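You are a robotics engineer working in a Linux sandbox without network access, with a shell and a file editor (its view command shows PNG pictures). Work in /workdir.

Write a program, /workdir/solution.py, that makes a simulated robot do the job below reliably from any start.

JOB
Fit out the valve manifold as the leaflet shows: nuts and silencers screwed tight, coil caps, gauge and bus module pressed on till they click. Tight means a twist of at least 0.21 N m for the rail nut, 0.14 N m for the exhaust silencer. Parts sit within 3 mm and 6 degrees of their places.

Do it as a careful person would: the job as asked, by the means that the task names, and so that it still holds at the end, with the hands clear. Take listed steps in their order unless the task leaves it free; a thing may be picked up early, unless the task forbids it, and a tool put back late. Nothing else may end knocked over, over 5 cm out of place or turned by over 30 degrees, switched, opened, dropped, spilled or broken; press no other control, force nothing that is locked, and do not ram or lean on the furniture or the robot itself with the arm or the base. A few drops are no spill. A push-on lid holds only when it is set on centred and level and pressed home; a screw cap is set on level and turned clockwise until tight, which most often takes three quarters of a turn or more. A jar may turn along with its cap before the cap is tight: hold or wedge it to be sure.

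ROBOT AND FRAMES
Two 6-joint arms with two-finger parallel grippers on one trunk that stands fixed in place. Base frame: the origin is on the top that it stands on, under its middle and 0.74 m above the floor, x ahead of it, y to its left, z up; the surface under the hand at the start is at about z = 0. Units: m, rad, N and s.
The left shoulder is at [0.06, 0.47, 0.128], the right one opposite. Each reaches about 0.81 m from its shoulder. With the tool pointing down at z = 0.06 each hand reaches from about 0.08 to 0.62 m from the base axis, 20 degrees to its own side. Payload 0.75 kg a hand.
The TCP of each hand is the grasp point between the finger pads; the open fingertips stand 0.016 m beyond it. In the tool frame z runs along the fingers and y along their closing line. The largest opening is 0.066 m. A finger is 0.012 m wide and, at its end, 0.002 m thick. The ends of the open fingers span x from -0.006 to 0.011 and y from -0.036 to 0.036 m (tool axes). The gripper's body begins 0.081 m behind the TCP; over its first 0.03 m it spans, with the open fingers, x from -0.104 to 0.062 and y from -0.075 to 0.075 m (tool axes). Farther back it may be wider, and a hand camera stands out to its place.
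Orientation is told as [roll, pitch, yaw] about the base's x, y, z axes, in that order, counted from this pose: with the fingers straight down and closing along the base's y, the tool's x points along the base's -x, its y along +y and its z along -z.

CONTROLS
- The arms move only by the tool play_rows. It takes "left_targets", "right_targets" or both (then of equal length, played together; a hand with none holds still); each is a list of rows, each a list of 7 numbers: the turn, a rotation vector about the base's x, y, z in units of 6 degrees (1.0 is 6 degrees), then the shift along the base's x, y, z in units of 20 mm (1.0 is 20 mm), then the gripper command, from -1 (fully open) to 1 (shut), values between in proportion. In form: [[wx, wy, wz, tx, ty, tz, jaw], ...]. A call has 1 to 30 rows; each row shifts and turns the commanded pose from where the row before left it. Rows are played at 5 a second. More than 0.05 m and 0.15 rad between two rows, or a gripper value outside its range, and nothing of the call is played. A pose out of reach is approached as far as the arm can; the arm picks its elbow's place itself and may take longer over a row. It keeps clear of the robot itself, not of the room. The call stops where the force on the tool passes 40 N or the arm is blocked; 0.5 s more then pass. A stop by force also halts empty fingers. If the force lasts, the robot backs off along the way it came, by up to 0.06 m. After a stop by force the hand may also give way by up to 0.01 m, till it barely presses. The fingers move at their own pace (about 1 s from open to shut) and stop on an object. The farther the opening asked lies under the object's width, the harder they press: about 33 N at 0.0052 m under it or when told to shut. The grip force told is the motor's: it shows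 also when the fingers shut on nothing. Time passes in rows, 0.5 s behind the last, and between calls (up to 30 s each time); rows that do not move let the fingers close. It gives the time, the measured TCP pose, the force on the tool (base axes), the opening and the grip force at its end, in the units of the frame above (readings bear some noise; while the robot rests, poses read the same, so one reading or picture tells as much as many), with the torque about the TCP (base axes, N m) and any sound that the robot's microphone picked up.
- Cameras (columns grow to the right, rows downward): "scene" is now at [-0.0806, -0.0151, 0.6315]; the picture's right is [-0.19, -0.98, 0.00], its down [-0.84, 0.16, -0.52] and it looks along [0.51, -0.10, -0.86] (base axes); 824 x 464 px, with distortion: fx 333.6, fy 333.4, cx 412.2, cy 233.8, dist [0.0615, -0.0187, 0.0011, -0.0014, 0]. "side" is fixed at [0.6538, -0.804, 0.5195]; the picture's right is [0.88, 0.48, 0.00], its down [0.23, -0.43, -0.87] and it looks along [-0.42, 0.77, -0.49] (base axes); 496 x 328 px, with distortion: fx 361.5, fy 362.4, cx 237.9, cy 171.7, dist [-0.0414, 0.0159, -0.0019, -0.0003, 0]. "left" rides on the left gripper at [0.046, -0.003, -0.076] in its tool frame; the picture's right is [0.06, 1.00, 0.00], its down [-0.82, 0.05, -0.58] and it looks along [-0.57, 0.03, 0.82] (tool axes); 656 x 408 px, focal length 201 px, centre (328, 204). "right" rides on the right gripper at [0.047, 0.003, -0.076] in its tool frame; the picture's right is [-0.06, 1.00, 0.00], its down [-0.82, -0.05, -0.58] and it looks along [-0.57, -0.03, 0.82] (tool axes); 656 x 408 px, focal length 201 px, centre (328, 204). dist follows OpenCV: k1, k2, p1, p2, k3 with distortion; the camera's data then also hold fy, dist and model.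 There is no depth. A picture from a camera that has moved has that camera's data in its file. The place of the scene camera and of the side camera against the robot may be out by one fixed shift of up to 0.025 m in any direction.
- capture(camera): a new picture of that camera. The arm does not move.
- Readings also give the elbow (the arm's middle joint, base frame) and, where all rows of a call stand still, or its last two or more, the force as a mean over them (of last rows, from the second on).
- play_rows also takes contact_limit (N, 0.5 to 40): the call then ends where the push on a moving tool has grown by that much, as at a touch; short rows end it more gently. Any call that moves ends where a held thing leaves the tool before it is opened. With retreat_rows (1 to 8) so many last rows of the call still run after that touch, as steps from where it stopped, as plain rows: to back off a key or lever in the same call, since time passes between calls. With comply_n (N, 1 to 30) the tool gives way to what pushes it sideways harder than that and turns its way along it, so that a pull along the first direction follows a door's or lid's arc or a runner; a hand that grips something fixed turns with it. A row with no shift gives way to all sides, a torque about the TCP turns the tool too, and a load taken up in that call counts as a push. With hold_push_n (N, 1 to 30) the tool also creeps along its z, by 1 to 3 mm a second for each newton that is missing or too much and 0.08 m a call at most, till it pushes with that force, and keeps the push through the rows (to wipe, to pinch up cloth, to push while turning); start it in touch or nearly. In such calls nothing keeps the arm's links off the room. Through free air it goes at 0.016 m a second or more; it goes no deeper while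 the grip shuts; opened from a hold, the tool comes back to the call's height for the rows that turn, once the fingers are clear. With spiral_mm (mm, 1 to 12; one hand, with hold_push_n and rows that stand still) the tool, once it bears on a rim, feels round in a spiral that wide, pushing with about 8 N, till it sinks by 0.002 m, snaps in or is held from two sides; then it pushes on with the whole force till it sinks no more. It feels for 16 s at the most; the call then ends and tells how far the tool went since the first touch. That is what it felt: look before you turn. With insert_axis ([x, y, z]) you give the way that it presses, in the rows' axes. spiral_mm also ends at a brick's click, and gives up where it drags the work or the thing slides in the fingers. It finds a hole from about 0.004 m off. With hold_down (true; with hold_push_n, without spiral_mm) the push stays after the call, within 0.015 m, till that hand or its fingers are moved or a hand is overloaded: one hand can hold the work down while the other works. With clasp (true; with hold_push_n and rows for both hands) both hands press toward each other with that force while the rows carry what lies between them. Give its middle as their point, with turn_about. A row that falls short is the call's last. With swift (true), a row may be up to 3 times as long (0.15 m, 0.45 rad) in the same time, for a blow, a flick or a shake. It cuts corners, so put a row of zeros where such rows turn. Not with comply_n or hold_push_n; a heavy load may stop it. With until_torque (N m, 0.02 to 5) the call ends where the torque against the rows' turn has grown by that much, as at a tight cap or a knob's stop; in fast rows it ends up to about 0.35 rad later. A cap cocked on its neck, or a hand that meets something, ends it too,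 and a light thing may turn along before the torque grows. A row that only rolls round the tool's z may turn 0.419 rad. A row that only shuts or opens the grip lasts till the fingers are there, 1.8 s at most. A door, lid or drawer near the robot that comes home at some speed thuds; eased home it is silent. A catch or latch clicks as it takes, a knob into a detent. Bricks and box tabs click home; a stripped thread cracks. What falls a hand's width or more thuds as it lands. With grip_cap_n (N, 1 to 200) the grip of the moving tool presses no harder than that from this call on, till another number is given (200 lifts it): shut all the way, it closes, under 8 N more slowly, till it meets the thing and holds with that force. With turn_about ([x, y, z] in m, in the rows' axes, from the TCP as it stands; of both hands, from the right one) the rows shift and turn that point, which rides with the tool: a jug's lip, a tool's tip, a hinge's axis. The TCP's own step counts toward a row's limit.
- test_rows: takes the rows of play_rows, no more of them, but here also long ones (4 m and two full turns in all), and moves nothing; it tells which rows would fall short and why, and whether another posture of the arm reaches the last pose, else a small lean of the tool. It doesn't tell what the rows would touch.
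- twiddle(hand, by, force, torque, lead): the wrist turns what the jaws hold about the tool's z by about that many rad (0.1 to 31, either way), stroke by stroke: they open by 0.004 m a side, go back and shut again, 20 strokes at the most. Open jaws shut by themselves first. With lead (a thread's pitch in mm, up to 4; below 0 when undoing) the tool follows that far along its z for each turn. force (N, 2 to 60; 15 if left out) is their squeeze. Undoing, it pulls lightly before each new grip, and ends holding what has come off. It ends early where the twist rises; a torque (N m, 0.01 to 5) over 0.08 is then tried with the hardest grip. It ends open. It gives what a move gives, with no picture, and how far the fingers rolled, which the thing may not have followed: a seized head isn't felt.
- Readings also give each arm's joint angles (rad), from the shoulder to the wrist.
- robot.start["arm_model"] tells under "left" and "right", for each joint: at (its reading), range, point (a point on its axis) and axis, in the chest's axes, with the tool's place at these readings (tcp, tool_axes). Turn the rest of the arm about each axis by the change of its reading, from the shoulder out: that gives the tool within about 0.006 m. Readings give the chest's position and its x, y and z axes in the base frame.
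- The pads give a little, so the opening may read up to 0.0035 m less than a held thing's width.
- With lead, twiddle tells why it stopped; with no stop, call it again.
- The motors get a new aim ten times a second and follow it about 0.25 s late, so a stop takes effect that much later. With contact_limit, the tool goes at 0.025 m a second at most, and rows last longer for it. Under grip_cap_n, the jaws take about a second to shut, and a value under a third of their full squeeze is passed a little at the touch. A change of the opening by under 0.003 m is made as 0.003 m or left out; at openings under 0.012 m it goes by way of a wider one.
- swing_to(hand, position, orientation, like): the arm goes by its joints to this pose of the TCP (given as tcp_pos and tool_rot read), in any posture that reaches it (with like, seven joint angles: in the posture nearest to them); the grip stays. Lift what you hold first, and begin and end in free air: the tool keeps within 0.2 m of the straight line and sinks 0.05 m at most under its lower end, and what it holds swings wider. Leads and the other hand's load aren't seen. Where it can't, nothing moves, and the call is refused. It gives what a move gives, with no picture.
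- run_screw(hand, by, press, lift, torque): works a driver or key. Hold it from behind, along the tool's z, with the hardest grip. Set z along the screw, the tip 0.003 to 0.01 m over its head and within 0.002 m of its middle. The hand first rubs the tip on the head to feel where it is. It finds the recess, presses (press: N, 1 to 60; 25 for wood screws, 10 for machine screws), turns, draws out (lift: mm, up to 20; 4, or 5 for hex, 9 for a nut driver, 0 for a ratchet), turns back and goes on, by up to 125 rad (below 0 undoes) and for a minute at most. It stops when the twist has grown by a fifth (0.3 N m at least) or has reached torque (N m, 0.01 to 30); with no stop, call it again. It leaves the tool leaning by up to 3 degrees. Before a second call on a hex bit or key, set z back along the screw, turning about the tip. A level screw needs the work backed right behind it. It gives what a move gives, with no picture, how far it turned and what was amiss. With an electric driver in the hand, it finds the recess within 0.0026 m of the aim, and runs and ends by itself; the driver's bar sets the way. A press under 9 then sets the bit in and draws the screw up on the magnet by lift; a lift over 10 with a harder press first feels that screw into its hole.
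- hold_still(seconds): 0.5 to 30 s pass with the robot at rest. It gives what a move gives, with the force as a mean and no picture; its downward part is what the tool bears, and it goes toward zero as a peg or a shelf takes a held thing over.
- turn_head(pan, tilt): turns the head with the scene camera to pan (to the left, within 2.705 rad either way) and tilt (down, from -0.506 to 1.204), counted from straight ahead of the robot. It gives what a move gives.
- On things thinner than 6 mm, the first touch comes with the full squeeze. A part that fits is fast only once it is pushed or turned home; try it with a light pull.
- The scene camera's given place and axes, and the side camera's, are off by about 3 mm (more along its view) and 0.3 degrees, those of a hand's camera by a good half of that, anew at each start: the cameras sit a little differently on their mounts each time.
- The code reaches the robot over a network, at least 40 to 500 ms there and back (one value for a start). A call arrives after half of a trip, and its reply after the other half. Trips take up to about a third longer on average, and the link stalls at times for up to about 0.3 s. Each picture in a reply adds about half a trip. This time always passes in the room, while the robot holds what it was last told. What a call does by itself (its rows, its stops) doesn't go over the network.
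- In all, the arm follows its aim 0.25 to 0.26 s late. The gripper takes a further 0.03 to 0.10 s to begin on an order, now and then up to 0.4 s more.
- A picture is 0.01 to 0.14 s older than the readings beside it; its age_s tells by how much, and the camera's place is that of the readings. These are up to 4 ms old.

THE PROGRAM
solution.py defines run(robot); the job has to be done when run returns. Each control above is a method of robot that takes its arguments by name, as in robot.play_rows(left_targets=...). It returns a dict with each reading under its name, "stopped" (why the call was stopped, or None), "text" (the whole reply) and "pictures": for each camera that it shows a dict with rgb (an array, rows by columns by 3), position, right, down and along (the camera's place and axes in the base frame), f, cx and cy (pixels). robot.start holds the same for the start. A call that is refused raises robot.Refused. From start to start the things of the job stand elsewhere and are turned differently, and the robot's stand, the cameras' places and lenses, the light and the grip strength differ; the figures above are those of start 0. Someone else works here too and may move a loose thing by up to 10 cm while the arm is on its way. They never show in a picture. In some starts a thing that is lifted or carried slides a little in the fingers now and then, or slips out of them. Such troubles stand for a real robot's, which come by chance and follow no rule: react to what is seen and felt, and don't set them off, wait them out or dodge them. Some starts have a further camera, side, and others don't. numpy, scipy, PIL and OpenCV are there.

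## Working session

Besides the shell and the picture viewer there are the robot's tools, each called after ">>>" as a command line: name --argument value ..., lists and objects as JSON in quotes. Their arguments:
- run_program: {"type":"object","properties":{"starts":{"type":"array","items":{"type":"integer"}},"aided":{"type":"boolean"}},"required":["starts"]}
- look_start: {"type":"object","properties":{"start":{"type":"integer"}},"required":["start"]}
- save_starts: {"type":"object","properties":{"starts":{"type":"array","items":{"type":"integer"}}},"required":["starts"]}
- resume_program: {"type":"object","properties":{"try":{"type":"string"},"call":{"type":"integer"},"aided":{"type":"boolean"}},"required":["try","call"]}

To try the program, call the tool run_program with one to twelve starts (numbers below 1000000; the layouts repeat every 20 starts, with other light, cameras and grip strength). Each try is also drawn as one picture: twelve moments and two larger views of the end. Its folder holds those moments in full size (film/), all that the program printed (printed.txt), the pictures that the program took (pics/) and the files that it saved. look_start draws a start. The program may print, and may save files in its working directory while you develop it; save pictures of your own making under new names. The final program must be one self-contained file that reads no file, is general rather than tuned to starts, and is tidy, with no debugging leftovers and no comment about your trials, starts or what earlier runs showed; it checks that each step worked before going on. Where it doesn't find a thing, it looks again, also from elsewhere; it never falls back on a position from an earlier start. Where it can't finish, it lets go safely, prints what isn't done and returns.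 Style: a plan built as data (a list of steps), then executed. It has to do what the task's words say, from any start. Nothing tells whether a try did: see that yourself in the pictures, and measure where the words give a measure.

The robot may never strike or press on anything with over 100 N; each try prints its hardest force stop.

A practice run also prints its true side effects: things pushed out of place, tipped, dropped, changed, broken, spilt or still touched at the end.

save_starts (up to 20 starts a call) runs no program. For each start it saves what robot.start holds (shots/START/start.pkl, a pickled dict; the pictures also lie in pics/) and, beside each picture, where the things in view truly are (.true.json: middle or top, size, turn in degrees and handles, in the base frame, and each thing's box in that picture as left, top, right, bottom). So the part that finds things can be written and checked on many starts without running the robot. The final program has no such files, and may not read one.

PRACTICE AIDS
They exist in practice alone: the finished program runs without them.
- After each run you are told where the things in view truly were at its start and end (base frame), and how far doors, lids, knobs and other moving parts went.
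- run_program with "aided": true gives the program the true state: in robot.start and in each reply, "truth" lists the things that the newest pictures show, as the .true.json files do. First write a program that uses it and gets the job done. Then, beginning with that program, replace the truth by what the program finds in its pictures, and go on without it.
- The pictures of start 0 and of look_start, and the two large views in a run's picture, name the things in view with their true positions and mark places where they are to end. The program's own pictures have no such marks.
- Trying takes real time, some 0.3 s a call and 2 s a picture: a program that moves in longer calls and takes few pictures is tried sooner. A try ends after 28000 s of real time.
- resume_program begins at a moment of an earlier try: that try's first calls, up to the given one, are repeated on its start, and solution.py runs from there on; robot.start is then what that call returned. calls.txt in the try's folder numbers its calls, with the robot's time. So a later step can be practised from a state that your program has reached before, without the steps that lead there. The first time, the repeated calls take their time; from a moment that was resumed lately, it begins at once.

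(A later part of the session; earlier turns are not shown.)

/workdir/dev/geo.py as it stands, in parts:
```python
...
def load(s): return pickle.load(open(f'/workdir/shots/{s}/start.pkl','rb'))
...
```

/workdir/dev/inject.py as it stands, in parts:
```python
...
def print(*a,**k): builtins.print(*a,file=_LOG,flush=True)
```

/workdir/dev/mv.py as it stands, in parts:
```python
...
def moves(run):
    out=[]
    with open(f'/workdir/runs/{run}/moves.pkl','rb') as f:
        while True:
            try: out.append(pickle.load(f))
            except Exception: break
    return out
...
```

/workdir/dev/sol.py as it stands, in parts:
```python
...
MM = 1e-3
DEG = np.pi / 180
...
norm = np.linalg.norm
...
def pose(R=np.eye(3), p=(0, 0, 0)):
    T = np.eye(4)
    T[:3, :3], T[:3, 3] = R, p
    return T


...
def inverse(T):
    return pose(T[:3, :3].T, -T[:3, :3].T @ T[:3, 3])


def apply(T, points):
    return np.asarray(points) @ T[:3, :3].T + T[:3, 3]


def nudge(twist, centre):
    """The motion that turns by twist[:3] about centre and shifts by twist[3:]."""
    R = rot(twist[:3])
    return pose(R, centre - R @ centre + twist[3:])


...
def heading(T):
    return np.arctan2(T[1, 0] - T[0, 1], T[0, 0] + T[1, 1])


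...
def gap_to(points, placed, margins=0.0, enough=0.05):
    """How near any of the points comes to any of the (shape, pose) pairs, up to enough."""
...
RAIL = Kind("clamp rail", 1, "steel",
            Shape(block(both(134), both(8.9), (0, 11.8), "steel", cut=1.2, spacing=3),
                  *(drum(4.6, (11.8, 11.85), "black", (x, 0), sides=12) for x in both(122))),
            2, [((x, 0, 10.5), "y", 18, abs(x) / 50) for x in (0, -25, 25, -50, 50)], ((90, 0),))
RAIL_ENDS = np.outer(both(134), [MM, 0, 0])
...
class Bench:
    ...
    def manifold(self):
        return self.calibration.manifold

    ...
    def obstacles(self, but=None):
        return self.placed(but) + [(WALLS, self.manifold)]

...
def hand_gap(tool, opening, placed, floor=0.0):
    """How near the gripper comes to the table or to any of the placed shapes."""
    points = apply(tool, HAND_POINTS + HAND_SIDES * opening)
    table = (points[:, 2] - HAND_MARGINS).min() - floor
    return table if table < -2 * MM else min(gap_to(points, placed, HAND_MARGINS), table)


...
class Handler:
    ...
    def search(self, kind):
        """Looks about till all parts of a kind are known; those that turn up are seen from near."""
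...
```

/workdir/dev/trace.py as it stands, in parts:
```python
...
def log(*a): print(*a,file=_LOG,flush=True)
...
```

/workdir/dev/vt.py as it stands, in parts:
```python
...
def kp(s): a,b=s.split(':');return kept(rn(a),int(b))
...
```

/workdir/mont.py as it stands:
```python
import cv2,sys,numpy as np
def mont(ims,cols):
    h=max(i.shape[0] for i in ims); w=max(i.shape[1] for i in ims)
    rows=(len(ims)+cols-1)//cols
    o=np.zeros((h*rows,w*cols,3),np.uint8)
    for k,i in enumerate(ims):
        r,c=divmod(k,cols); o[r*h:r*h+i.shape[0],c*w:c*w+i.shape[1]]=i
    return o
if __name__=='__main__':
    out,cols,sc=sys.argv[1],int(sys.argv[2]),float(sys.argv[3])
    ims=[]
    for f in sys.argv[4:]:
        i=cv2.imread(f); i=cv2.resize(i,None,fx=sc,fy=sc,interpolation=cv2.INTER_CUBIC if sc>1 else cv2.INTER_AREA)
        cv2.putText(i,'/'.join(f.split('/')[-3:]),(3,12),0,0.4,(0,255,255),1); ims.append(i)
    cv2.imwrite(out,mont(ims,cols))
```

```bash
cd /workdir && cat src/j_fitting.py src/k_plan.py
```

```text
# ------------------------------------------------------------------------------------- fitting

@dataclass
class Thread:
    """A thread's pitch, the twist that makes it tight, and how high its part may then stand."""
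    pitch: float
    tight: float
    proud: float


class Fitter(Handler):
    """Carries out the steps of the plan; each raises Trouble unless it is seen or felt to work."""

    PUSHES = (6, 12, 17, 22, 26, 30)
    STROKE = 4.7
    WRIST_FRICTION = 0.08
    THREADS = {NUT: Thread(1.25 * MM, 0.21, 3 * MM), SILENCER: Thread(1.0 * MM, 0.14, 1.5 * MM)}

    def __init__(self, robot):
        super().__init__(robot)
        self.fitted, self.clicks_before, self.tried = {}, {}, set()

    @property
    def clicks(self):
        return sum(arm.clicks for arm in self.arms)

    def confirm(self, seat, part):
        """Notes that a part sits in a seat, if it does."""
        part.fitted = part in self.bench.parts and self.bench.sits(seat, part.pose)
        self.fitted[seat] = part
        log('  confirm', seat.name, part.fitted, off(part.pose, self.bench.goal(seat)))  # DEV
        if not part.fitted:
            del self.fitted[seat]
            raise Trouble(f"the {seat.kind.name} does not sit right on {seat.name}")

    def look_into(self, seat):
        """Looks whether an earlier try has left a part in a seat after all."""
        bench, known = self.bench, self.bench.parts
        part = Part(seat.kind, raised(bench.goal(seat), seat.rest), bench.CLOSE)
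        picture = self.view(part.middle)
        bench.parts = [other for other in known if other.kind is not seat.kind
                       or norm(other.middle - part.middle) > 0.02] + [part]
        if picture and bench.locate(picture, part, leeway(1, 1)) and bench.sits(seat, part.pose):
            self.confirm(seat, part)
        else:
            bench.parts = known
        self.tried.remove(seat)

    def set_on(self, seat):
        """Fetches a part and puts it in its seat, with a push if it is one that clicks."""
        if seat in self.tried:
            self.look_into(seat)
        for _ in range(6):
            if seat in self.fitted:
                return
            part, grasp = self.choose(seat)
            grasp = self.pick(part, grasp)
            arm, arrived = grasp.arm, grasp.seat.name == seat.name
            if arrived:
                self.tried.add(seat)
            clicks = self.clicks
            self.insert(arm, grasp.seat)
            arrived |= seat.dial and self.clicks > clicks
            if arrived and seat in self.clicks_before and self.push(arm, seat):
                part.pose = self.bench.goal(grasp.seat)
                self.withdraw(arm, grasp.drop_opening)
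            else:
                self.let_go(arm, grasp.drop_opening)
            if arrived:
                self.confirm(seat, part)
        raise Trouble(f"the {seat.kind.name} can't be turned the right way")

    def clicked(self, seat):
        return self.clicks > self.clicks_before[seat]

    def push(self, arm, seat):
        """Pushes down, harder and harder; tells whether the part in a seat clicks."""
        T = raised(arm.tool, -1.5 * MM)
        for force in self.PUSHES:
            if self.clicked(seat) or not arm.follow([T], free=False, push=force):
                break
            log('   pushed', force)  # DEV
        return self.clicked(seat)

    def upright_over(self, seat, height):
        """The arm that best reaches a seat from straight above, and its tool's pose there."""
        T = raised(self.bench.goal(seat), height) @ pose(rot_z(90 * DEG) @ DOWNWARD)
        return min(self.arms, key=lambda arm: norm(T[:3, 3] - arm.shoulder)), T

    def press_on(self, seat):
        """Puts a part on and presses it till it clicks, if need be with the shut fingertips."""
        self.clicks_before.setdefault(seat, self.clicks)
        if seat not in self.fitted:
            self.set_on(seat)
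        if self.clicked(seat):
            return
        top = 1 - cast([(seat.kind.shape, np.eye(4))], UP, -UP[None])[0][0] + FINGERTIP
        arm, T = self.upright_over(seat, top)
        T = arm.eased(T, FINGERTIP)
        self.travel(arm, arm.eased(raised(T, 0.03)))
        arm.set_jaw(0)
        self.bench.look(arm)
        for height in (12, 7, 4):
            arm.move(raised(T, height * MM))
        arm.move(raised(T, -MM), free=False)
        self.push(arm, seat)
        self.withdraw(arm, 0)
        if not self.clicked(seat):
            self.inspect(seat)
            raise Trouble(f"the {seat.kind.name} does not click")

    def height_on(self, seat, arm):
        """Looks how far a screwed part still is from the end of its thread."""
        part = self.fitted[seat]
        if not self.bench.locate(self.bench.look(arm), part, leeway(0, (0.2, 0.2, 2))):
            self.withdraw(arm, arm.jaw)
            self.inspect(seat)
            raise Trouble(f"the {seat.kind.name} can't be made out")
        return part.pose[2, 3] - self.bench.goal(seat)[2, 3]

    def strokes(self, seat):
        """Grips a screwed part for one stroke after another; yields arm, opening and height."""
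        (*_, level), _, width, _ = seat.kind.grips[0]
        part, opening = self.fitted[seat], (width + 10) * MM
        height = part.pose[2, 3] - self.bench.goal(seat)[2, 3]
        part.pose = raised(self.bench.goal(seat), height)
        arm, _ = self.upright_over(seat, 0)

        def gripping():
            T = self.upright_over(seat, height + (level + 8) * MM)[1]
            return T @ pose(rot_z(-self.STROKE / 2 - arm.joints_for(T)[5]))

        self.travel(arm, arm.eased(raised(gripping(), 0.035)))
        arm.set_jaw(opening)
        height = self.height_on(seat, arm)
        arm.settle(raised(gripping(), 0.026), 1.5 * MM)
        arm.move(raised(gripping(), 2 * MM), 0.01)
        for _ in range(16):
            height = self.height_on(seat, arm)
            arm.settle(gripping(), 0.6 * MM)
            log('  grip', 'height %.2f' % (height / MM), off(arm.tool, gripping()))  # DEV
            arm.set_jaw(0)
            starting = height > seat.rest - MM
            arm.follow([raised(arm.tool, -0.5 * MM)], free=False, push=3 if starting else 0)
            yield arm, opening, height
            arm.relax()
            arm.set_jaw(opening)
            arm.roll(-self.STROKE / 2 - arm.joints[5])
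        self.withdraw(arm, opening)
        raise Trouble(f"the {seat.kind.name} does not get tight")

    def run_down(self, seat):
        """Screws a nut down to just short of the rail, which it would lever up if it bore alone.

        The turns made tell the way left more finely than the picture, which only bounds it.
        """
        part, lead = self.fitted[seat], self.THREADS[seat.kind].pitch / (2 * np.pi)
        for arm, opening, height in self.strokes(seat):
            reckoned = seat.rest - 1.3 * MM - lead * part.turned
            turn = min(np.clip(reckoned, height - 2.3 * MM, height - MM) / lead, self.STROKE)
            part.turned += turn
            bears = turn < 0.5 or not arm.roll(turn, until_torque=0.15) and height < 2 * MM
            if bears or turn < self.STROKE:
                self.withdraw(arm, opening)
                return

    def tighten(self, seat):
        """Screws a part down till it has twice withstood the twist that makes it tight."""
        thread, stiff = self.THREADS[seat.kind], 0
        for arm, opening, height in self.strokes(seat):
            if not stiff:
                turn, step = (self.STROKE, 0.4) if height > 1.4 * thread.pitch else (3.5, 0.12)
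                if arm.roll(turn, step, until_torque=0.15):
                    continue
            stiff = stiff + 1 if self.withstands(arm, thread.tight) else 0
            if stiff >= 2 and height < thread.proud:
                self.withdraw(arm, opening)
                return

    def withstands(self, arm, torque):
        """Turns on little by little; tells whether the twist gets over a torque and stays there."""
        twists = [0, 0]
        for _ in range(8):
            arm.roll(0.07)
            twists.append(arm.twist - self.WRIST_FRICTION)
            if np.mean(twists[-3:]) > torque:
                return True
        return False

    def inspect(self, *seats):
        """Looks whether the parts still sit in their seats."""
        bench, picture = self.bench, None
        for seat in sorted(seats, key=lambda seat: seat.place[0, 3]):
            part = self.fitted[seat]
            if (picture is None or norm(part.middle - picture.pose[:3, 3]) > 0.2
                    or exposure(picture, seat.kind.shape, part.pose, bench.placed(but=part)) < 0.7):
                picture = self.view(part.middle)
            if picture and not bench.locate(picture, part, leeway(0.6, 1.2)):
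                bench.check(picture, part)
            self.confirm(seat, part)


# ------------------------------------------------------------------------------------ the plan

def seat_for(kind, name, at, level, entry, rest=0):
    place = shift(*np.r_[at, DECK + level] * MM)
    return Seat(name, kind, place, entry * MM, rest * MM, dial=kind is GAUGE)


LINE_UP = (BLUE_VALVE, GREEN_VALVE, BLUE_VALVE, PLATE, GREEN_VALVE, BLUE_VALVE)
STATION_SEATS = [seat_for(kind, f"station {k + 1}", STATIONS[k], 0, 7)
                 for k, kind in enumerate(LINE_UP)]
RAIL_SEAT = seat_for(RAIL, "the studs", np.mean(STUDS, axis=0), 34, 24)
NUT_SEATS = [seat_for(NUT, f"stud {k + 1}", at, 46, 12, 8.3) for k, at in enumerate(STUDS)]
SILENCER_SEATS = [seat_for(SILENCER, f"exhaust {k + 1}", at, -9, 9, 3.7)
                  for k, at in enumerate(PORTS[1:])]
PRESSED_SEATS = [seat_for(BUS_MODULE, "the connector", np.add(CONNECTOR, (-0.5, -0.2)), 0, 10, 5),
                 seat_for(GAUGE, "the gauge port", PORTS[0], -8, 8.5, 1),
                 *(seat_for(CAP, f"coil {k + 1}", (x, y + 15), 29, 8, 1)
                   for k, (x, y) in enumerate(STATIONS) if LINE_UP[k] is not PLATE)]

# Each step is an action followed by the seats that it concerns.
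PLAN = [
    (Fitter.get_bearings,),
    *((Fitter.set_on, seat) for seat in STATION_SEATS),
    (Fitter.inspect, *STATION_SEATS),
    (Fitter.set_on, RAIL_SEAT),
    (Fitter.set_on, NUT_SEATS[0]),
    (Fitter.run_down, NUT_SEATS[0]),
    (Fitter.set_on, NUT_SEATS[1]),
    (Fitter.tighten, NUT_SEATS[1]),
    (Fitter.tighten, NUT_SEATS[0]),
    *((action, seat) for seat in SILENCER_SEATS for action in (Fitter.set_on, Fitter.tighten)),
    *((Fitter.press_on, seat) for seat in PRESSED_SEATS),
]
TRIES = 10


def describe(step):
    action, *seats = step
    return " ".join([action.__name__.replace("_", " "),
                     ", ".join(f"{seat.kind.name} ({seat.name})" for seat in seats)]).strip()


def attempt(fitter, action, *seats):
    """Frees the hands if need be and carries out an action; tells whether it worked."""
    log('=====', describe((action, *seats)))  # DEV
    try:
        fitter.recover()
        action(fitter, *seats)
        return True
    except (Trouble, fitter.robot.Refused) as trouble:
        print(f"{describe((action, *seats[:1]))}: {trouble}")
        log('TROUBLE', trouble)  # DEV
        return False


def run(robot):
    robot = Spy(robot)  # DEV
    fitter, done, tries = Fitter(robot), [], Counter()
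    while len(done) < len(PLAN):
        step = next(step for step in PLAN if step not in done)
        tries[step] += 1
        if tries[step] > TRIES:
            break
        if attempt(fitter, *step):
            done.append(step)
        done = [step for step in done if all(seat in fitter.fitted for seat in step[1:])]
    any(attempt(fitter, Fitter.stand_clear) for _ in range(3))
    undone = [describe(step) for step in PLAN if step not in done]
    undone = undone[:2]  # DEV
    print("Not done: " + "; ".join(undone) if undone else "The manifold is fitted out.")
```

```bash
cd /workdir && cat dev/ed.py dev/inject.py dev/trace.py dev/vt.py dev/tr.sh dev/st.sh dev/f.sh; cat build.py; ls runs | tail -15; df -h . | tail -1
```

```text
import glob
def path(f): return glob.glob(f'/workdir/src/{f}_*.py')[0] if len(f)==1 else f
def sub(f,a,b,n=1):
    f=path(f); s=open(f).read(); assert s.count(a)>=1,(f,a); assert n==0 or s.count(a)==1,('many',a); open(f,'w').write(s.replace(a,b))
def cut(f,a,b,new):
    f=path(f); s=open(f).read(); i=s.index(a); j=s.index(b,i+1) if b else len(s); open(f,'w').write(s[:i]+new+s[j:])


import zlib
INJ=dict(p={'clamp rail':.15,'bus module':.35,'gauge':.4,'coil cap':.15,'exhaust silencer':.2},default=.15)
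_done=Counter()
_rng=np.random.default_rng(zlib.crc32(os.getcwd().encode()))
def _play(s,**k):
    _T['call']=k
    import sys
    fr=sys._getframe();st=[]
    while fr: st.append(fr);fr=fr.f_back
    names=[f.f_code.co_name for f in st]
    if 'travel' in names and names[names.index('travel')+1]=='lower':
        loc=st[names.index('travel')+1].f_locals;seat=loc['seat'];key=loc['arm'].name+'_targets';rows=k[key]
        if not seat.name.startswith(('the table','the rack')) and len(rows)>5 and len(rows)<28 and _done[seat.name[:14]]<1 and (_done.update([seat.name[:14]]) or _rng.random()<INJ['p'].get(seat.kind.name,INJ['default'])):
            rest=norm(np.cumsum(np.array(rows)[::-1,3:5],0)[::-1],axis=1)*.02
            cut_=max(1,int((rest>_rng.uniform(0,.14)).sum()))
            rows=(rows[:cut_]+[r[:6]+[-1.] for r in rows[cut_:cut_+1]]+[[0]*6+[-1.]]*3)[:30]
            o=dict(s.r.play_rows(**{key:rows}));o['text']+='\nINJECTED: left the tool';return o
    return s.r.play_rows(**k)
Spy.play_rows=_play
_attempt=attempt
def attempt(fitter,*a):
    if max(arm.reply['clock'] for arm in fitter.arms)>3600: return False
    return _attempt(fitter,*a)
import builtins
def print(*a,**k): builtins.print(*a,file=_LOG,flush=True)
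import pickle,time,os,traceback
np.set_printoptions(precision=1,suppress=True,linewidth=200)
_LOG=open('log.txt','w'); _N=[0]; _T={}
def log(*a): print(*a,file=_LOG,flush=True)
_STD=('_tcp_pos','_tool_rot','_contact_force','_ft_torque','_opening','_finger_force','_joint angles','_elbow','chest','head pan','clock','joints allow','_mean force','stops so far')
_BIN=open('moves.pkl','wb')
def trace(arm):
    r=arm.reply; extra=[l for l in r['text'].splitlines() if not any(k in l.split(':')[0] for k in _STD)]
    opts=dict(_T['call']);rows=opts.pop(arm.name+'_targets',[])
    pickle.dump(dict(arm=arm.name,rows=rows,opts=opts,reply={k:v for k,v in r.items() if k not in('truth','pictures')},aim=arm.aim,drag=arm.drag.copy(),reading=arm.reading,load=arm.load and arm.load.kind.name,by=[f.name for f in traceback.extract_stack()[-7:-3]]),_BIN);_BIN.flush()
    log('%.1f'%r['clock'],arm.name[0],'n%d'%len(rows),*[f'{k}={v}' for k,v in opts.items()],arm.tool[:3,3]*1e3,'F',arm.force.round(),'Mz %.2f'%r[arm.name+'_ft_torque'][2],'op %.1f/%.0f'%(arm.opening*1e3,r[arm.name+'_finger_force']),*extra)
def keep(pic,bench,arm):
    _N[0]+=1; os.makedirs('k',exist_ok=True)
    names={id(k.shape):k.name for k in KINDS}|{id(s):'L%d'%i for i,s in enumerate(LINKS)}|{id(s):'F%d'%i for i,s in FINGERS.items()}
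    d=dict(data=pic.data,pose=pic.pose,riders=[(names[id(s)],T) for s,T in pic.riders],manifold=bench.manifold,leaflet=bench.leaflet,parts=[(p.kind.name,p.pose,p.fitted,p.seen_from) for p in bench.lying()],truth=_T.get('truth'))
    if arm: d|=dict(tool=arm.tool,opening=arm.opening,load=arm.load and arm.load.kind.name,hold=arm.hold,arm=arm.name)
    pickle.dump(d,open('k/%03d.pkl'%_N[0],'wb')); log('  pic',_N[0],'cpu %.0f'%time.process_time()); return _N[0]
class Spy:
    def __init__(s,r): s.r=r
    def __getattr__(s,k): return getattr(s.r,k)
    def play_rows(s,**k): _T['call']=k; return s.r.play_rows(**k)
    def swing_to(s,**k):
        _T['call']={}
        try: return s.r.swing_to(**k)
        except s.r.Refused as e: log('REFUSED',e); raise
    def capture(s,**k):
        o=s.r.capture(**k); _T['truth']=o.get('truth'); ('heard' in o['text']) and log('CAPTURE',o['text']); return o
def truth_near(name,p):
    c=[t for t in _T.get('truth') or [] if t['name']==name]
    if not c: return None
    t=min(c,key=lambda t:norm(np.array(t['centre'])-p)); return t['centre'],t['yaw'],t['tilt'],t.get('foot_top_z')
def off(T,G):
    tw=twist_between(G,T); return 'r%s t%s'%(G[:3,:3].T@tw[:3]/DEG,G[:3,:3].T@tw[3:]/MM)
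import sys; sys.path[:0]=['/workdir','/workdir/dev']
import pickle,json,time
from sol import *
import sol,kin
from mont import mont
np.set_printoptions(precision=2,suppress=True,linewidth=200)
def draw(pic,placed,sc=2,tracked=None,box=None,gam=1):
    im=pic.rgb[:,:,::-1]
    if gam!=1: im=255*(im/255)**gam
    x0,y0,x1,y1=box or (0,0,*pic.size)
    im=cv2.warpAffine(im.astype('u1'),np.array([[sc,0,(0.5-x0)*sc-.5],[0,sc,(0.5-y0)*sc-.5]],float),(int((x1-x0)*sc),int((y1-y0)*sc)),flags=cv2.INTER_CUBIC)
    if placed:
        line=outline(pic,placed,tracked if tracked is not None else range(len(placed)))
        for u in line.uv: cv2.circle(im,tuple(int(v) for v in (((u-[x0,y0]+.5)*sc-.5)*16).round()),12,(255,0,255),-1,cv2.LINE_AA,4)
    return im
def label(im,t): cv2.putText(im,str(t),(3,12),0,0.42,(0,255,255),1); return im
def free(r,t): return np.diag(np.r_[np.broadcast_to(r,3)*DEG,np.broadcast_to(t,3)*MM])
def oldpic(e):
    pic=Picture(e[5]); h=e[1]; tool=kin.tcp(e[4],h); pic.tool=tool; pic.mount=inverse(tool)@pic.pose
    pic.riders=fingers(inverse(pic.mount),e[4][h+'_opening']); return pic
import glob
def kept(f):
    d=pickle.load(open(f,'rb'));pic=Picture(d['data']);pic.pose=d['pose'];pic.riders=[(s,T) for s,T in zip(FINGERS.values(),d['riders'])];pic.d=d;pic.name=f.split('start')[1].replace('/k/',':')[:-4];return pic
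def tags(pat): return [(f,pickle.load(open(f,'rb'))['tag']) for f in sorted(glob.glob(f'/workdir/runs/{pat}/k/*.pkl'))]
def sheet(ims,cols,out='a'):
    h=max(i.shape[0] for i in ims);w=max(i.shape[1] for i in ims);S=np.zeros((h*((len(ims)-1)//cols+1),w*cols,3),'u1')
    for k,i in enumerate(ims): S[k//cols*h:,k%cols*w:][:i.shape[0],:i.shape[1]]=i
    cv2.imwrite(f'/workdir/v/{out}.png',S)
def tri(obs):
    A=0;b=0
    for pic,uv in obs:
        d=pic.pose[:3,:3]@pic.rays(np.array(uv,float))[0];P=np.eye(3)-np.outer(d,d);A=A+P;b=b+P@pic.pose[:3,3]
    p=np.linalg.solve(A,b);return p,[round(norm(pic.pixels(p)-uv),1) for pic,uv in obs]
KIND={k.name:k for k in KINDS}
def tpose(t): return pose(rot_z(t['yaw']*DEG),np.array(t['centre'])*[1,1,0])
SH={k.name:k.shape for k in KINDS}|{'L%d'%i:s for i,s in enumerate(LINKS)}|{'F%d'%i:s for i,s in FINGERS.items()}
def kept(run,n):
    f=glob.glob(f'/workdir/runs/{run}/k/{n:03d}.pkl')[0]
    d=pickle.load(open(f,'rb'));pic=Picture(d['data']);pic.pose=d['pose'];pic.riders=[(SH[s],T) for s,T in d['riders']];pic.d=d;pic.name=f.split('start')[1].replace('/k/',':')[:-4]
    b=Bench([],d['manifold'],d['manifold']@d['leaflet']);b.parts=[Part(KIND[n],T,sf,fi) for n,T,fi,sf in d['parts']];pic.b=b;return pic
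sol.log=print;sol.keep=lambda *a:0
def kept(run,n=None):
    f=run if n is None else glob.glob(f'/workdir/runs/{run}/k/{n:03d}.pkl')[0]
    d=pickle.load(open(f,'rb'))
    b=Bench([],d['manifold'],d['manifold']@d['leaflet']);b.parts=[Part(KIND[n],T,sf,fi) for n,T,fi,sf in d['parts']]
    pic=Picture(d['data'],d['pose'],[(SH[s],T) for s,T in d['riders']],b.placed());pic.d=d;pic.name=f.split('start')[1].replace('/k/',':')[:-4];pic.b=b;return pic
sol.off=lambda *a:'';sol.truth_near=lambda *a:''
def scat(x,y,c=None,s=None,t='',W=320,H=200,yr=None):
    x=np.asarray(x,float);y=np.asarray(y,float);im=np.full((H,W,3),255,'u1');y0,y1=yr or (y.min()-1e-9,y.max());x0,x1=x.min()-1e-9,x.max()
    Y=lambda v:int(H-8-(v-y0)/(y1-y0)*(H-24));st=10**np.floor(np.log10((y1-y0)/2.5))
    if (y1-y0)/st>10: st*=5
    for v in np.arange(np.ceil(y0/st)*st,y1,st): cv2.line(im,(0,Y(v)),(W,Y(v)),(120,)*3 if abs(v)<1e-9 else (220,)*3);cv2.putText(im,'%g'%round(v,6),(0,Y(v)),0,.33,0)
    for i in range(len(x)): cv2.circle(im,(int(24+(x[i]-x0)/(x1-x0)*(W-30)),Y(y[i])),int(s[i]) if s is not None else 2,(0,0,0) if c is None else (0,0,220) if c[i]>.5 else (220,0,0) if c[i]<-.5 else (0,170,0),-1)
    cv2.putText(im,t+' x %.3g..%.3g'%(x0,x1),(30,11),0,.4,0);return im
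def rn(s): return s if '_' in s else sorted(glob.glob(f'/workdir/runs/*_start{s}'))[-1].split('/')[-1]
def kp(s): a,b=s.split(':');return kept(rn(a),int(b))
PAL=np.array([(200,220,230),(170,160,150),(255,255,255),(90,90,90),(0,0,0),(0,0,255),(0,0,110),(255,0,0),(0,200,0),(0,130,200),(0,255,255)],'u1')
def around(pic,p,r=45): u=pic.pixels(p);return (int(u[0]-r),int(u[1]-r),int(u[0]+r),int(u[1]+r))
def classes(pic,box,sc):
    s=pic.shares.astype('f4');im=PAL[s.argmax(0)];im[s.max(0)<.5]=(255,0,255)
    q=type('P',(),{})();q.rgb=im[:,:,::-1];q.size=pic.size;return draw(q,[],sc,box=box)
def true_manifold(run):
    d=pickle.load(open(sorted(glob.glob(f'/workdir/runs/{run}/k/*.pkl'))[-1],'rb'));M=d['manifold']
    return pose(rot_z(-90*DEG),[round((M[0,3]-.339)/.05)*.05+.339,round(M[1,3]/.05)*.05,0])
#!/bin/bash
# tr.sh RUN : compact trouble summary per start
for d in /workdir/runs/$1*; do echo "-- ${d##*_}: $(awk '/^[0-9]+\.[0-9] /{t=$1} /^TROUBLE/{s=$0; sub(/TROUBLE (the )?/,"",s); printf "%s@%d|", s, t} END{printf " end %d", t}' $d/log.txt | sed -E 's/slipped out of the fingers/SLIP/g; s/was found that can be gripped/found/g; s/ is not where it was/ gone/g; s/fingers missed the/missed/g; s/(clamp|coil|exhaust|blanking) //g; s/ module//g; s/ has shifted too far in the fingers/ shifted/g') $(tail -1 $d/printed.txt 2>/dev/null | cut -c1-60)"; done
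#!/bin/bash
# st.sh START 'step pattern' nth(first) count [include-regex] : show parts of a step's log
d=$(ls -d /workdir/runs/*_start$1 | tail -1)
awk -v p="$2" -v a=$3 -v n=$4 '/=====/{on=0; if(index($0,p)){c++; on=(c>=a&&c<a+n)}} on' $d/log.txt | grep -E "${5:-.}" | sed -E 's/ +/ /g; s/\[ /[/g; s/ cpu [0-9]+//; s/stops so far.*//' | cut -c1-${6:-130}
f () 
{ 
    dev/st.sh $1 "$2" $3 $4 "found|check $5|TROUBLE|choose|lowered|locate $5|confirm|stopped|pic [0-9]" 130 | sed -E 's/ moved \[[^]]*\]//; s/ r\[.*t\[[^]]*\]//; s/([0-9])\.[0-9]?([] ])/\1\2/g; s/(coil cap|gauge|bus module) //; s/ None//' | awk '/pic [0-9]/{p=$2; next} /check.*d=0\.[3-9]/{next} {print p, $0}'
}
import glob,sys,re
dev='final' not in sys.argv
files=sorted(glob.glob('/workdir/src/[a-y]_*.py'))
s=''.join(open(f).read() for f in files)
if dev:
    open('/workdir/dev/sol.py','w').write(s)
    for a in sys.argv[1:]: s+='\n\n'+open(a).read()
    if len(sys.argv)>1: open('/workdir/solution.py','w').write(s)
else:
    s=''.join(l for l in s.splitlines(True) if not l.rstrip().endswith('# DEV'))
    open('/workdir/solution.py','w').write(s)
compile(s,'s','exec')
031_start209
031_start210
031_start211
032_start213
032_start214
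032_start215
032_start216
032_start218
032_start219
032_start220
032_start224
032_start225
032_start228
032_start229
032_start231
/dev/vda        252G   24G   58G  30% /
```

```bash
cd /workdir && dev/tr.sh 032_start228; dev/st.sh 228 'set on clamp rail' 1 2 '.' 170 | head -70
```

```text
-- start228: green valve gone@122|green valve SLIP@151|right arm was stopped on its way@630|rail SLIP@634|rail SLIP@751|rail nut SLIP@936|no rail nut found@1115|no rail nut found@1269|no rail nut found@1417|no rail nut found@1461|no rail nut found@1609|no rail nut found@1757|no rail nut found@1904|no rail nut found@2051|no rail nut found@2202|no rail nut found@2348| end 2351 
===== set on clamp rail (the studs)
 choose right cost 3.2 the studs [512.1 -37.6 -0.7] slant 15
606.8 r n8 [506.3 -89.9 99.7] F [-0. -0. 6.] Mz 0.09 op 66.0/0
607.8 r n0 [507.5 -90.5 75.6] F [-18. -12. -0.] Mz 0.08 op 66.0/0
608.8 r n1 [508.6 -89.5 75.8] F [-7. -6. 2.] Mz 0.04 op 50.0/0
 hand sup 0.97 ext 83 innov [0.3 -0.3 -0.1] [0.6 -1.4 1. ] sd [3.4 5.1 6.6]
 pic 82
 check clamp rail 0.96 d=0.18 [512. -38. -1.1] moved [-0.1 -0.4 -0.4] lean 0
616.1 r n30 [509.5 -65.9 99.5] F [-2. -2. 3.] Mz 0.03 op 50.0/0
617.1 r n0 [509.8 -65.5 75.1] F [-20. -17. -2.] Mz 0.09 op 50.0/0
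 hand sup 0.95 ext 173 innov [0. -0.2 0. ] [1.9 0.3 0.2] sd [1.9 2.5 5.4]
 pic 83
 check clamp rail 0.97 d=0.16 [511. -39.6 -1.6] moved [-0.9 -1.2 -0.6] lean 1
 check rail nut 0.79 d=0.18 [429.5 -4.3 0.2] moved [-0.2 -0.2 0.7] lean 0
619.2 r n1 [512.5 -64.7 74.9] F [-2. -1. 2.] Mz 0.09 op 36.0/0
620.5 r n3 [509.3 -65.7 50.6] F [-24. -18. -3.] Mz -0.03 op 36.0/0
621.4 r n0 [508.3 -65.9 43.2] F [-22. -18. -1.] Mz -0.10 op 36.0/0
622.5 r n2 [508.5 -66.2 25.3] F [4. 4. 6.] Mz 0.07 op 36.0/0
623.5 r n0 [508.4 -66.4 16.4] F [5. 4. 6.] Mz 0.09 op 36.0/0
 pick miss [0. 0.4 0. ] cost 2.3
624.7 r n1 [507.7 -66. 15.1] F [9. 6. 9.] Mz 0.11 op 17.4/33
629.7 r n30 [408.6 -60.8 134.8] F [2. 4. 0.] Mz -0.79 op 31.0/32 stopped in row 21 (right hand): the force on the tool passed its limit at 40 N (the readings are from aft
630.6 r n0 [410. -60.5 134.6] F [-4. -3. -7.] Mz -0.68 op 28.9/32
set on clamp rail (the studs): the right arm was stopped on its way
TROUBLE the right arm was stopped on its way
===== set on clamp rail (the studs)
632.9 r n7 [410. -56.6 162.9] F [-23. -17. -11.] Mz -0.86 op 25.8/34
634.2 r n0 [410.6 -58.8 159.4] F [20. 18. 9.] Mz 0.17 op 0.0/26 heard: thud stopped (right hand): the held thing left the tool; the commanded pose is now the measured one
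set on clamp rail (the studs): the clamp rail slipped out of the fingers
TROUBLE the clamp rail slipped out of the fingers
```

```bash
cd /workdir && python build.py && cat > dev/t90.py <<'E'
from vt import *
f=open('runs/032_start228/moves.pkl','rb');M=[]
try:
    while 1: M.append(pickle.load(f))
except EOFError: pass
i=[k for k,m in enumerate(M) if abs(m['reply']['clock']-629.7)<.1][0]
m=M[i];print(m['reply']['text'][-700:]);print(m['by'])
pic=kp('228:83');b=pic.b
print('manifold',b.manifold[:3,3],'leaflet',(b.manifold@b.leaflet)[:3,3],heading(b.manifold@b.leaflet)/DEG)
rail=[p for p in b.parts if p.kind is RAIL][0];print(rail.pose[:3,3],heading(rail.pose)/DEG)
A=M[i-1]['aim'];hold=inverse(A)@rail.pose
pl=b.obstacles(but=rail)
for k,r in enumerate(m['rows']):
    tw=np.array(r[:6])*np.repeat([6*DEG,.02],3);A=nudge(tw,A[:3,3])@A
    T=A@hold
    print(k+1,A[:3,3]/MM,'ends',apply(T,RAIL_ENDS).ravel()/MM,'gap',[round(gap_to(apply(T,RAIL.shape.corners),[p])/MM) for p in pl[:4]],'hand',round(hand_gap(A,.018,pl)/MM))
E
OMP_NUM_THREADS=1 python dev/t90.py 2>&1 | sed 's/  */ /g'
```

```text
_tcp_pos: [0.4107, -0.0662, 0.1355]
right_tool_rot: [0.087, 0.014, -0.131]
right_contact_force: [2.4, 3.7, 0.2]
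right_ft_torque: [-0.08, 0.04, -0.79]
right_opening: 0.031
right_finger_force: 32.1
right_joint angles: [0.833, 0.616, 0.0, 0.969, 0.061, 1.494, 0.96]
right_elbow: [0.2091, -0.306, 0.3381]
right joints allow a turn about the tool's z of: [2.094, -3.84]
chest position: [-0.0002, 0.0001, 0.1277]
chest axes: [[1.0, 0.0, 0.0], [0.0, 1.0, 0.0], [0.0, 0.0, 1.0]]
head pan, tilt: [-0.03, 0.944]
stops so far: 1, the hardest at 40 N
stopped in row 21 (right hand): the force on the tool passed its limit at 40 N (the readings are from after the stop); the commanded pose is now the measured one
['lower', 'travel', 'follow', 'play']
manifold [ 0.34 -0.1 -0. ] leaflet [ 0.57 -0.09 -0. ] -93.0651772403221
[ 0.51 -0.04 -0. ] 84.60118684512547
1 [512.21 -71.2 48.63] ends [ 500.27 -170.47 23.05 524.83 96.25 31.97] gap [50, 50, 50, 50] hand 30
2 [512.36 -70.45 76.22] ends [ 501.33 -169.03 47.71 525.03 97.4 64.35] gap [50, 50, 50, 50] hand 44
3 [511.22 -71.5 103.96] ends [ 500.64 -169.37 72.94 524.64 96.53 96.22] gap [50, 50, 50, 50] hand 50
4 [512.77 -70.37 138.42] ends [ 503.3 -167.11 103.71 526.72 97.8 136.92] gap [50, 50, 50, 50] hand 50
5 [511.35 -71.57 166.26] ends [ 502.93 -167.53 129.22 525.12 96.6 168.81] gap [50, 50, 50, 50] hand 50
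6 [499.22 -70.5 158.63] ends [ 503.87 -168.58 126.84 491.92 97.97 152.04] gap [50, 50, 50, 50] hand 50
7 [490.43 -68.52 158.26] ends [ 507.36 -166.38 130.16 464.05 97.66 145.43] gap [50, 50, 50, 50] hand 50
8 [481.69 -66.78 157.89] ends [ 510.69 -162.82 133.65 436.68 94.71 138.64] gap [50, 50, 50, 50] hand 50
9 [473.02 -65.27 157.53] ends [ 513.68 -157.93 137.22 410.09 89.18 131.8 ] gap [50, 50, 50, 50] hand 50
10 [464.4 -63.98 157.16] ends [ 516.17 -151.75 140.77 384.55 81.17 125.06] gap [50, 50, 50, 50] hand 50
11 [455.86 -62.9 156.79] ends [ 517.99 -144.35 144.22 360.31 70.83 118.54] gap [50, 50, 50, 50] hand 50
12 [447.38 -62.04 156.42] ends [ 518.99 -135.83 147.49 337.61 58.31 112.36] gap [37, 50, 50, 50] hand 50
13 [438.99 -61.37 156.05] ends [ 519.02 -126.31 150.5 316.66 43.84 106.63] gap [19, 50, 50, 50] hand 50
14 [430.68 -60.91 155.68] ends [ 517.97 -115.92 153.19 297.65 27.64 101.46] gap [14, 50, 50, 50] hand 50
15 [422.46 -60.63 155.31] ends [ 515.72 -104.83 155.49 280.74 9.97 96.93] gap [13, 50, 50, 50] hand 50
16 [414.32 -60.54 154.94] ends [512.2 -93.2 157.35 266.05 -8.89 93.1 ] gap [34, 50, 50, 50] hand 50
17 [406.28 -60.63 154.57] ends [507.33 -81.21 158.75 253.68 -28.65 90.02] gap [50, 50, 50, 50] hand 50
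18 [398.33 -60.89 154.2 ] ends [501.08 -69.05 159.65 243.68 -49. 87.74] gap [50, 50, 50, 50] hand 50
19 [390.49 -61.32 153.84] ends [493.42 -56.92 160.04 236.09 -69.64 86.26] gap [50, 50, 50, 50] hand 50
20 [382.74 -61.9 153.47] ends [484.35 -45. 159.91 230.88 -90.26 85.58] gap [50, 50, 50, 50] hand 50
21 [375.09 -62.65 153.11] ends [ 473.9 -33.5 159.28 228. -110.57 85.69] gap [50, 50, 50, 50] hand 50
22 [367.54 -63.54 152.74] ends [ 462.13 -22.6 158.18 227.39 -130.26 86.55] gap [50, 50, 50, 50] hand 50
23 [360.11 -64.58 152.38] ends [ 449.09 -12.46 156.63 228.93 -149.05 88.09] gap [50, 50, 50, 50] hand 50
24 [352.78 -65.74 152.02] ends [ 434.89 -3.27 154.67 232.49 -166.69 90.26] gap [50, 50, 50, 50] hand 50
25 [345.57 -67.04 151.67] ends [ 419.63 4.84 152.37 237.89 -182.95 92.96] gap [50, 50, 50, 50] hand 50
26 [338.48 -68.46 151.31] ends [ 403.44 11.72 149.79 244.97 -197.63 96.11] gap [45, 50, 50, 50] hand 50
27 [331.5 -70. 150.97] ends [ 386.46 17.27 146.98 253.48 -210.53 99.6 ] gap [36, 50, 50, 50] hand 50
28 [324.63 -71.64 150.62] ends [ 368.82 21.4 144.03 263.19 -221.52 103.32] gap [26, 50, 50, 50] hand 50
29 [317.87 -73.38 150.28] ends [ 350.7 24.03 141.02 273.87 -230.48 107.15] gap [22, 50, 50, 50] hand 50
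30 [311.23 -75.21 149.94] ends [ 332.25 25.13 138.01 285.26 -237.33 110.97] gap [25, 50, 50, 50] hand 50
```

```bash
cd /workdir && cat > dev/t91.py <<'E'
import re,glob,numpy as np
np.set_printoptions(precision=2,suppress=True,linewidth=200)
R=[]
for f in glob.glob('runs/0[23][029]_*/log.txt'):
    if not re.search('runs/0(29|30|32)',f): continue
    n=0
    for l in open(f):
        if l.startswith('  hand sup'):
            n+=1
            v=[float(x) for x in re.findall(r'-?\d+\.?\d*',l)]
            if n>10 and len(v)==11: R.append(v)
R=np.array(R);print(len(R))
for a,b in ((0,30),(30,60),(60,90),(90,120),(120,150),(150,200),(200,300),(300,2000)):
    m=(R[:,1]>=a)&(R[:,1]<b);g=m&(R[:,0]>.8)
    t=np.linalg.norm(R[g,5:8],axis=1);r=np.linalg.norm(R[g,2:5],axis=1);s=np.linalg.norm(R[g,8:11],axis=1)/10
    print(a,b,m.sum(),g.sum(),'t',np.percentile(t,[50,90,99,100]),'r',np.percentile(r,[50,90,99,100]),'sd',np.percentile(s,[10,50,90]),'t/sd',np.percentile(t/np.hypot(s,.3),[50,90,99,100]))
E
python dev/t91.py; dev/st.sh 229 'set on exhaust' 1 2 'hand sup|load sup|pic|hover|lowered|choose|TROUBLE|spiral' 150 | head -60
```

```text
6151
0 30 166 103 t [1.61 4.78 7.15 7.95] r [0.37 1.46 2.08 2.54] sd [3.77 7.01 8.79] t/sd [0.26 1.13 2.38 2.4 ]
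30 60 590 529 t [1.19 4.02 6.17 8.86] r [0.41 1.2  2.85 3.53] sd [1.43 3.49 6.85] t/sd [0.42 1.76 3.19 4.53]
60 90 764 694 t [1.35 2.92 5.08 6.24] r [0.51 1.29 2.4  4.72] sd [0.57 1.4  4.76] t/sd [1.04 2.25 4.6  5.5 ]
90 120 828 795 t [1.1  2.95 6.04 8.32] r [0.49 1.27 2.44 3.35] sd [0.37 0.86 2.53] t/sd [1.2  3.06 5.19 9.63]
120 150 1229 1175 t [0.76 2.34 3.93 6.51] r [0.36 1.29 2.   2.6 ] sd [0.28 0.49 1.  ] t/sd [1.19 4.05 5.34 7.22]
150 200 989 971 t [0.75 2.33 3.99 6.44] r [0.32 0.81 1.58 2.28] sd [0.22 0.45 1.05] t/sd [ 1.3   3.05  5.44 11.21]
200 300 881 874 t [0.47 1.16 2.41 6.83] r [0.22 0.71 1.08 2.58] sd [0.12 0.19 0.6 ] t/sd [1.19 2.46 4.16 9.27]
300 2000 704 704 t [0.41 0.95 1.92 3.71] r [0.14 0.28 0.95 1.23] sd [0.09 0.13 0.22] t/sd [1.18 2.71 4.72 9.84]
 choose left cost 0.1 exhaust 1 [457. 186.1 -1.2] slant 0
 hand sup 0.98 ext 134 innov [0.3 0.1 -0. ] [0. -1. -0.4] sd [2.5 2.9 3.1]
 pic 113
 pick miss [-0.2 -0.1 -1.1] cost 0.1
 hand sup 0.94 ext 119 innov [0.5 0.2 0.1] [0.1 -0.8 -0.4] sd [4.3 1.3 3.2]
 load sup 0.95>0.95 ext 72 change [0.5 -0.2 0.1] [-0.4 -0.3 -1.4]
 pic 114
 hand sup 0.93 ext 112 innov [0.4 0.6 0.2] [0.2 -1.4 -0.3] sd [3.6 1.1 3.2]
 load sup 0.95>0.95 ext 74 change [0.2 -0.3 0.1] [-0. -0.2 -0.2]
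 pic 115
 hand sup 0.90 ext 114 innov [0.3 1.1 0.1] [0.6 -0.7 0.5] sd [3.1 0.9 3.3]
 load sup 0.95>0.95 ext 74 change [0.1 0. 0.1] [0.1 -0.1 -0. ]
 pic 116
 hover r[-0.2 0.2 0.1] t[0.2 -0.2 12.1] slant 1
 hand sup 0.90 ext 89 innov [0.4 1.9 0.3] [1.1 -0.9 1.4] sd [3. 1.8 3.6]
 load sup 0.54>0.97 ext 64 change [0.4 13. 0.1] [5. 0.1 -1.8]
 pic 117
 lowered exhaust silencer False r[-11.8 -0.3 -0.1] t[0.2 -1.4 8.4] ([0.379, 0.052, 0.05], 128.0, 14, [0.024, 0.076])
 hand sup 0.95 ext 102 innov [0.1 0.7 0.1] [0.2 -0.6 0. ] sd [2.1 1.2 1.8]
 load sup 0.98>0.98 ext 64 change [0.1 0.6 0.1] [-0.5 -0. 0.6]
 pic 118
 hand sup 0.97 ext 95 innov [0.2 0.4 0.2] [0.2 -0.3 -0.1] sd [2.2 1.2 2.4]
 load sup 0.98>0.98 ext 64 change [0.1 0.3 0.1] [0.1 -0.1 0.1]
 pic 119
 hand sup 0.94 ext 96 innov [0.2 0.4 0.1] [-0.2 -0.2 -0.2] sd [1.9 1. 2.2]
 load sup 0.97>0.97 ext 64 change [0.1 0.1 0.1] [0.1 -0. 0. ]
 pic 120
 hover r[-0.2 -0. -0.2] t[0.1 -0.3 10.9] slant 14
 hand sup 0.98 ext 82 innov [-0. 0.7 -0. ] [0.2 -0.4 0.9] sd [1.7 0.8 2.5]
 load sup 0.83>0.83 ext 64 change [-0. -0. -0.] [-0. 0. -0.]
 pic 121
 lowered exhaust silencer False r[0.2 0. -0.3] t[0.1 0.8 8.1] ([0.377, 0.054, 0.051], 129.0, 7, [0.026, 0.076])
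1145.4 l n2 hold_push_n=6 spiral_mm=3 insert_axis=[0, 0, -1] [369.5 58.5 53.1] F [4. -6. 2.] Mz -0.05 op 20.9/28 the left tool went since the first to
 hand sup 0.95 ext 89 innov [-0.1 0.4 0.1] [-0.1 -0.3 0.5] sd [1.6 0.6 2.7]
 load sup 0.53>0.92 ext 76 change [-0.4 -23.6 0.1] [-17.7 0.3 -2.8]
 pic 122
 lowered exhaust silencer False r[24. 0.5 -1.1] t[-0.5 15.3 7. ] ([0.377, 0.055, 0.046], 150.0, 0, [0.023, 0.07])
 hand sup 0.91 ext 90 innov [0.2 0.7 0.1] [0.7 -0.5 0.4] sd [3.2 2.3 2.1]
 load sup 0.92>0.92 ext 77 change [-0.3 1.6 0. ] [0.8 0.2 0.5]
 pic 123
 hand sup 0.94 ext 84 innov [-0.2 -0.1 -0. ] [-0.2 0.2 -0.3] sd [10.1 6.9 12.4]
 load sup 0.92>0.92 ext 77 change [-0.5 1.8 -0.1] [0.9 0.4 0.5]
 pic 124
 hand sup 0.92 ext 95 innov [0.5 1.7 0.3] [1.2 -0.9 1.1] sd [4.2 1.4 4.5]
 load sup 0.92>0.92 ext 76 change [-0.2 0.4 -0. ] [0.1 0.1 0.2]
 pic 125
 hover r[0.2 -0.1 0.1] t[-0. 0.2 12.1] slant 6
 hand sup 0.91 ext 94 innov [0.4 1.6 0.2] [0.7 -1. 1.6] sd [2.9 1.2 4.3]
 load sup 0.38>0.90 ext 74 change [-0.5 -1.1 -0.2] [-4.8 0.1 2.3]
 pic 126
 lowered exhaust silencer False r[1.9 0.7 0.2] t[-1. 7.2 3.6] ([0.376, 0.057, 0.051], 154.0, 27, [0.022, 0.079])
1180.3 l n2 hold_push_n=6 spiral_mm=4 insert_axis=[0, 0, -1] [364.8 62. 55.1] F [-11. 8. 4.] Mz 0.00 op 20.6/27 the left tool went since the first tou
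 hand sup 0.94 ext 127 innov [0.4 1. 0.3] [0.9 0.4 0.7] sd [2. 0.6 3.2]
 load sup 0.52>0.70 ext 66 change [-0.5 -0.3 -0.1] [-3.1 0. 2.4]
 pic 127
 lowered exhaust silencer False r[1.9 0.5 -0.4] t[2.1 4.6 -2.8] ([0.372, 0.061, 0.047], 161.0, 47, [0.02, 0.074])
 hand sup 0.82 ext 137 innov [0.4 1.3 0.2] [1. -0.5 1.9] sd [6.4 1.4 4.6]
 load sup 0.66>0.66 ext 72 change [-0.2 0.3 -0.1] [1.2 0.1 -0.4]
 pic 128
 hand sup 0.84 ext 136 innov [0.4 1.1 0.2] [0.7 -0.5 -0.4] sd [4.9 1.1 4.1]
```

```bash
cd /workdir && cat > dev/t92.py <<'E'
import re,glob,sys,numpy as np,collections
np.set_printoptions(precision=2,suppress=True,linewidth=200)
S=collections.defaultdict(list)
for f in glob.glob('runs/*/log.txt'):
    if not re.search('runs/0(%s)'%sys.argv[1],f): continue
    n=None
    for l in open(f):
        if l.startswith('  choose'): seat=re.search(r'cost [\d.]+ (.*?) \[',l).group(1)
        if l.startswith('  pick miss'): n=0
        if l.startswith('  lowered') and n is not None:
            if 'True' in l: S[seat].append((n,f.split('start')[1][:3]));n=None
            else: n+=1
        if 'heard: snap' in l and n is not None: S[seat].append((n,f.split('start')[1][:3]));n=None
        if l.startswith('TROUBLE') and n: S[seat].append((99,f.split('start')[1][:3]));n=None
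for k,v in sorted(S.items()): print(k,len(v),'first-try',sum(n==0 for n,_ in v),[(n,s) for n,s in v if n])
E
python dev/t92.py '29|30|32'
```

```text
coil 1 32 first-try 24 [(2, '182'), (1, '167'), (7, '192'), (1, '178'), (1, '189'), (2, '185'), (2, '169'), (2, '183')]
coil 2 32 first-try 24 [(2, '219'), (2, '182'), (1, '213'), (1, '172'), (2, '174'), (2, '168'), (1, '171'), (4, '197')]
coil 3 33 first-try 24 [(99, '219'), (1, '167'), (1, '186'), (2, '189'), (1, '168'), (1, '171'), (2, '169'), (4, '216'), (1, '197')]
coil 5 31 first-try 25 [(1, '192'), (2, '177'), (1, '174'), (2, '188'), (1, '183'), (2, '216')]
coil 6 29 first-try 21 [(1, '219'), (2, '182'), (2, '167'), (1, '192'), (1, '178'), (2, '218'), (2, '171'), (2, '183')]
exhaust 1 35 first-try 29 [(1, '189'), (1, '170'), (1, '171'), (1, '216'), (5, '229'), (5, '229')]
exhaust 2 34 first-try 32 [(1, '225'), (1, '231')]
station 1 36 first-try 34 [(1, '220'), (1, '170')]
station 2 36 first-try 34 [(1, '180'), (1, '214')]
station 3 36 first-try 33 [(2, '228'), (1, '182'), (1, '216')]
station 4 36 first-try 36 []
station 5 36 first-try 33 [(1, '228'), (1, '169'), (1, '197')]
station 6 36 first-try 32 [(1, '219'), (2, '182'), (1, '170'), (1, '197')]
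stud 1 35 first-try 35 []
stud 2 34 first-try 33 [(1, '167')]
the connector 33 first-try 33 []
the gauge port 35 first-try 23 [(2, '219'), (2, '184'), (2, '178'), (2, '224'), (1, '177'), (1, '168'), (4, '171'), (1, '231'), (5, '169'), (99, '214'), (99, '214'), (2, '214')]
the gauge port at all 12 first-try 4 [(99, '219'), (2, '184'), (2, '191'), (99, '218'), (2, '185'), (1, '231'), (99, '216'), (99, '214')]
the rack 5 first-try 4 [(2, '224')]
the studs 35 first-try 23 [(1, '220'), (1, '228'), (1, '213'), (1, '180'), (1, '178'), (2, '189'), (1, '177'), (1, '168'), (1, '218'), (1, '171'), (1, '188'), (2, '229')]
```

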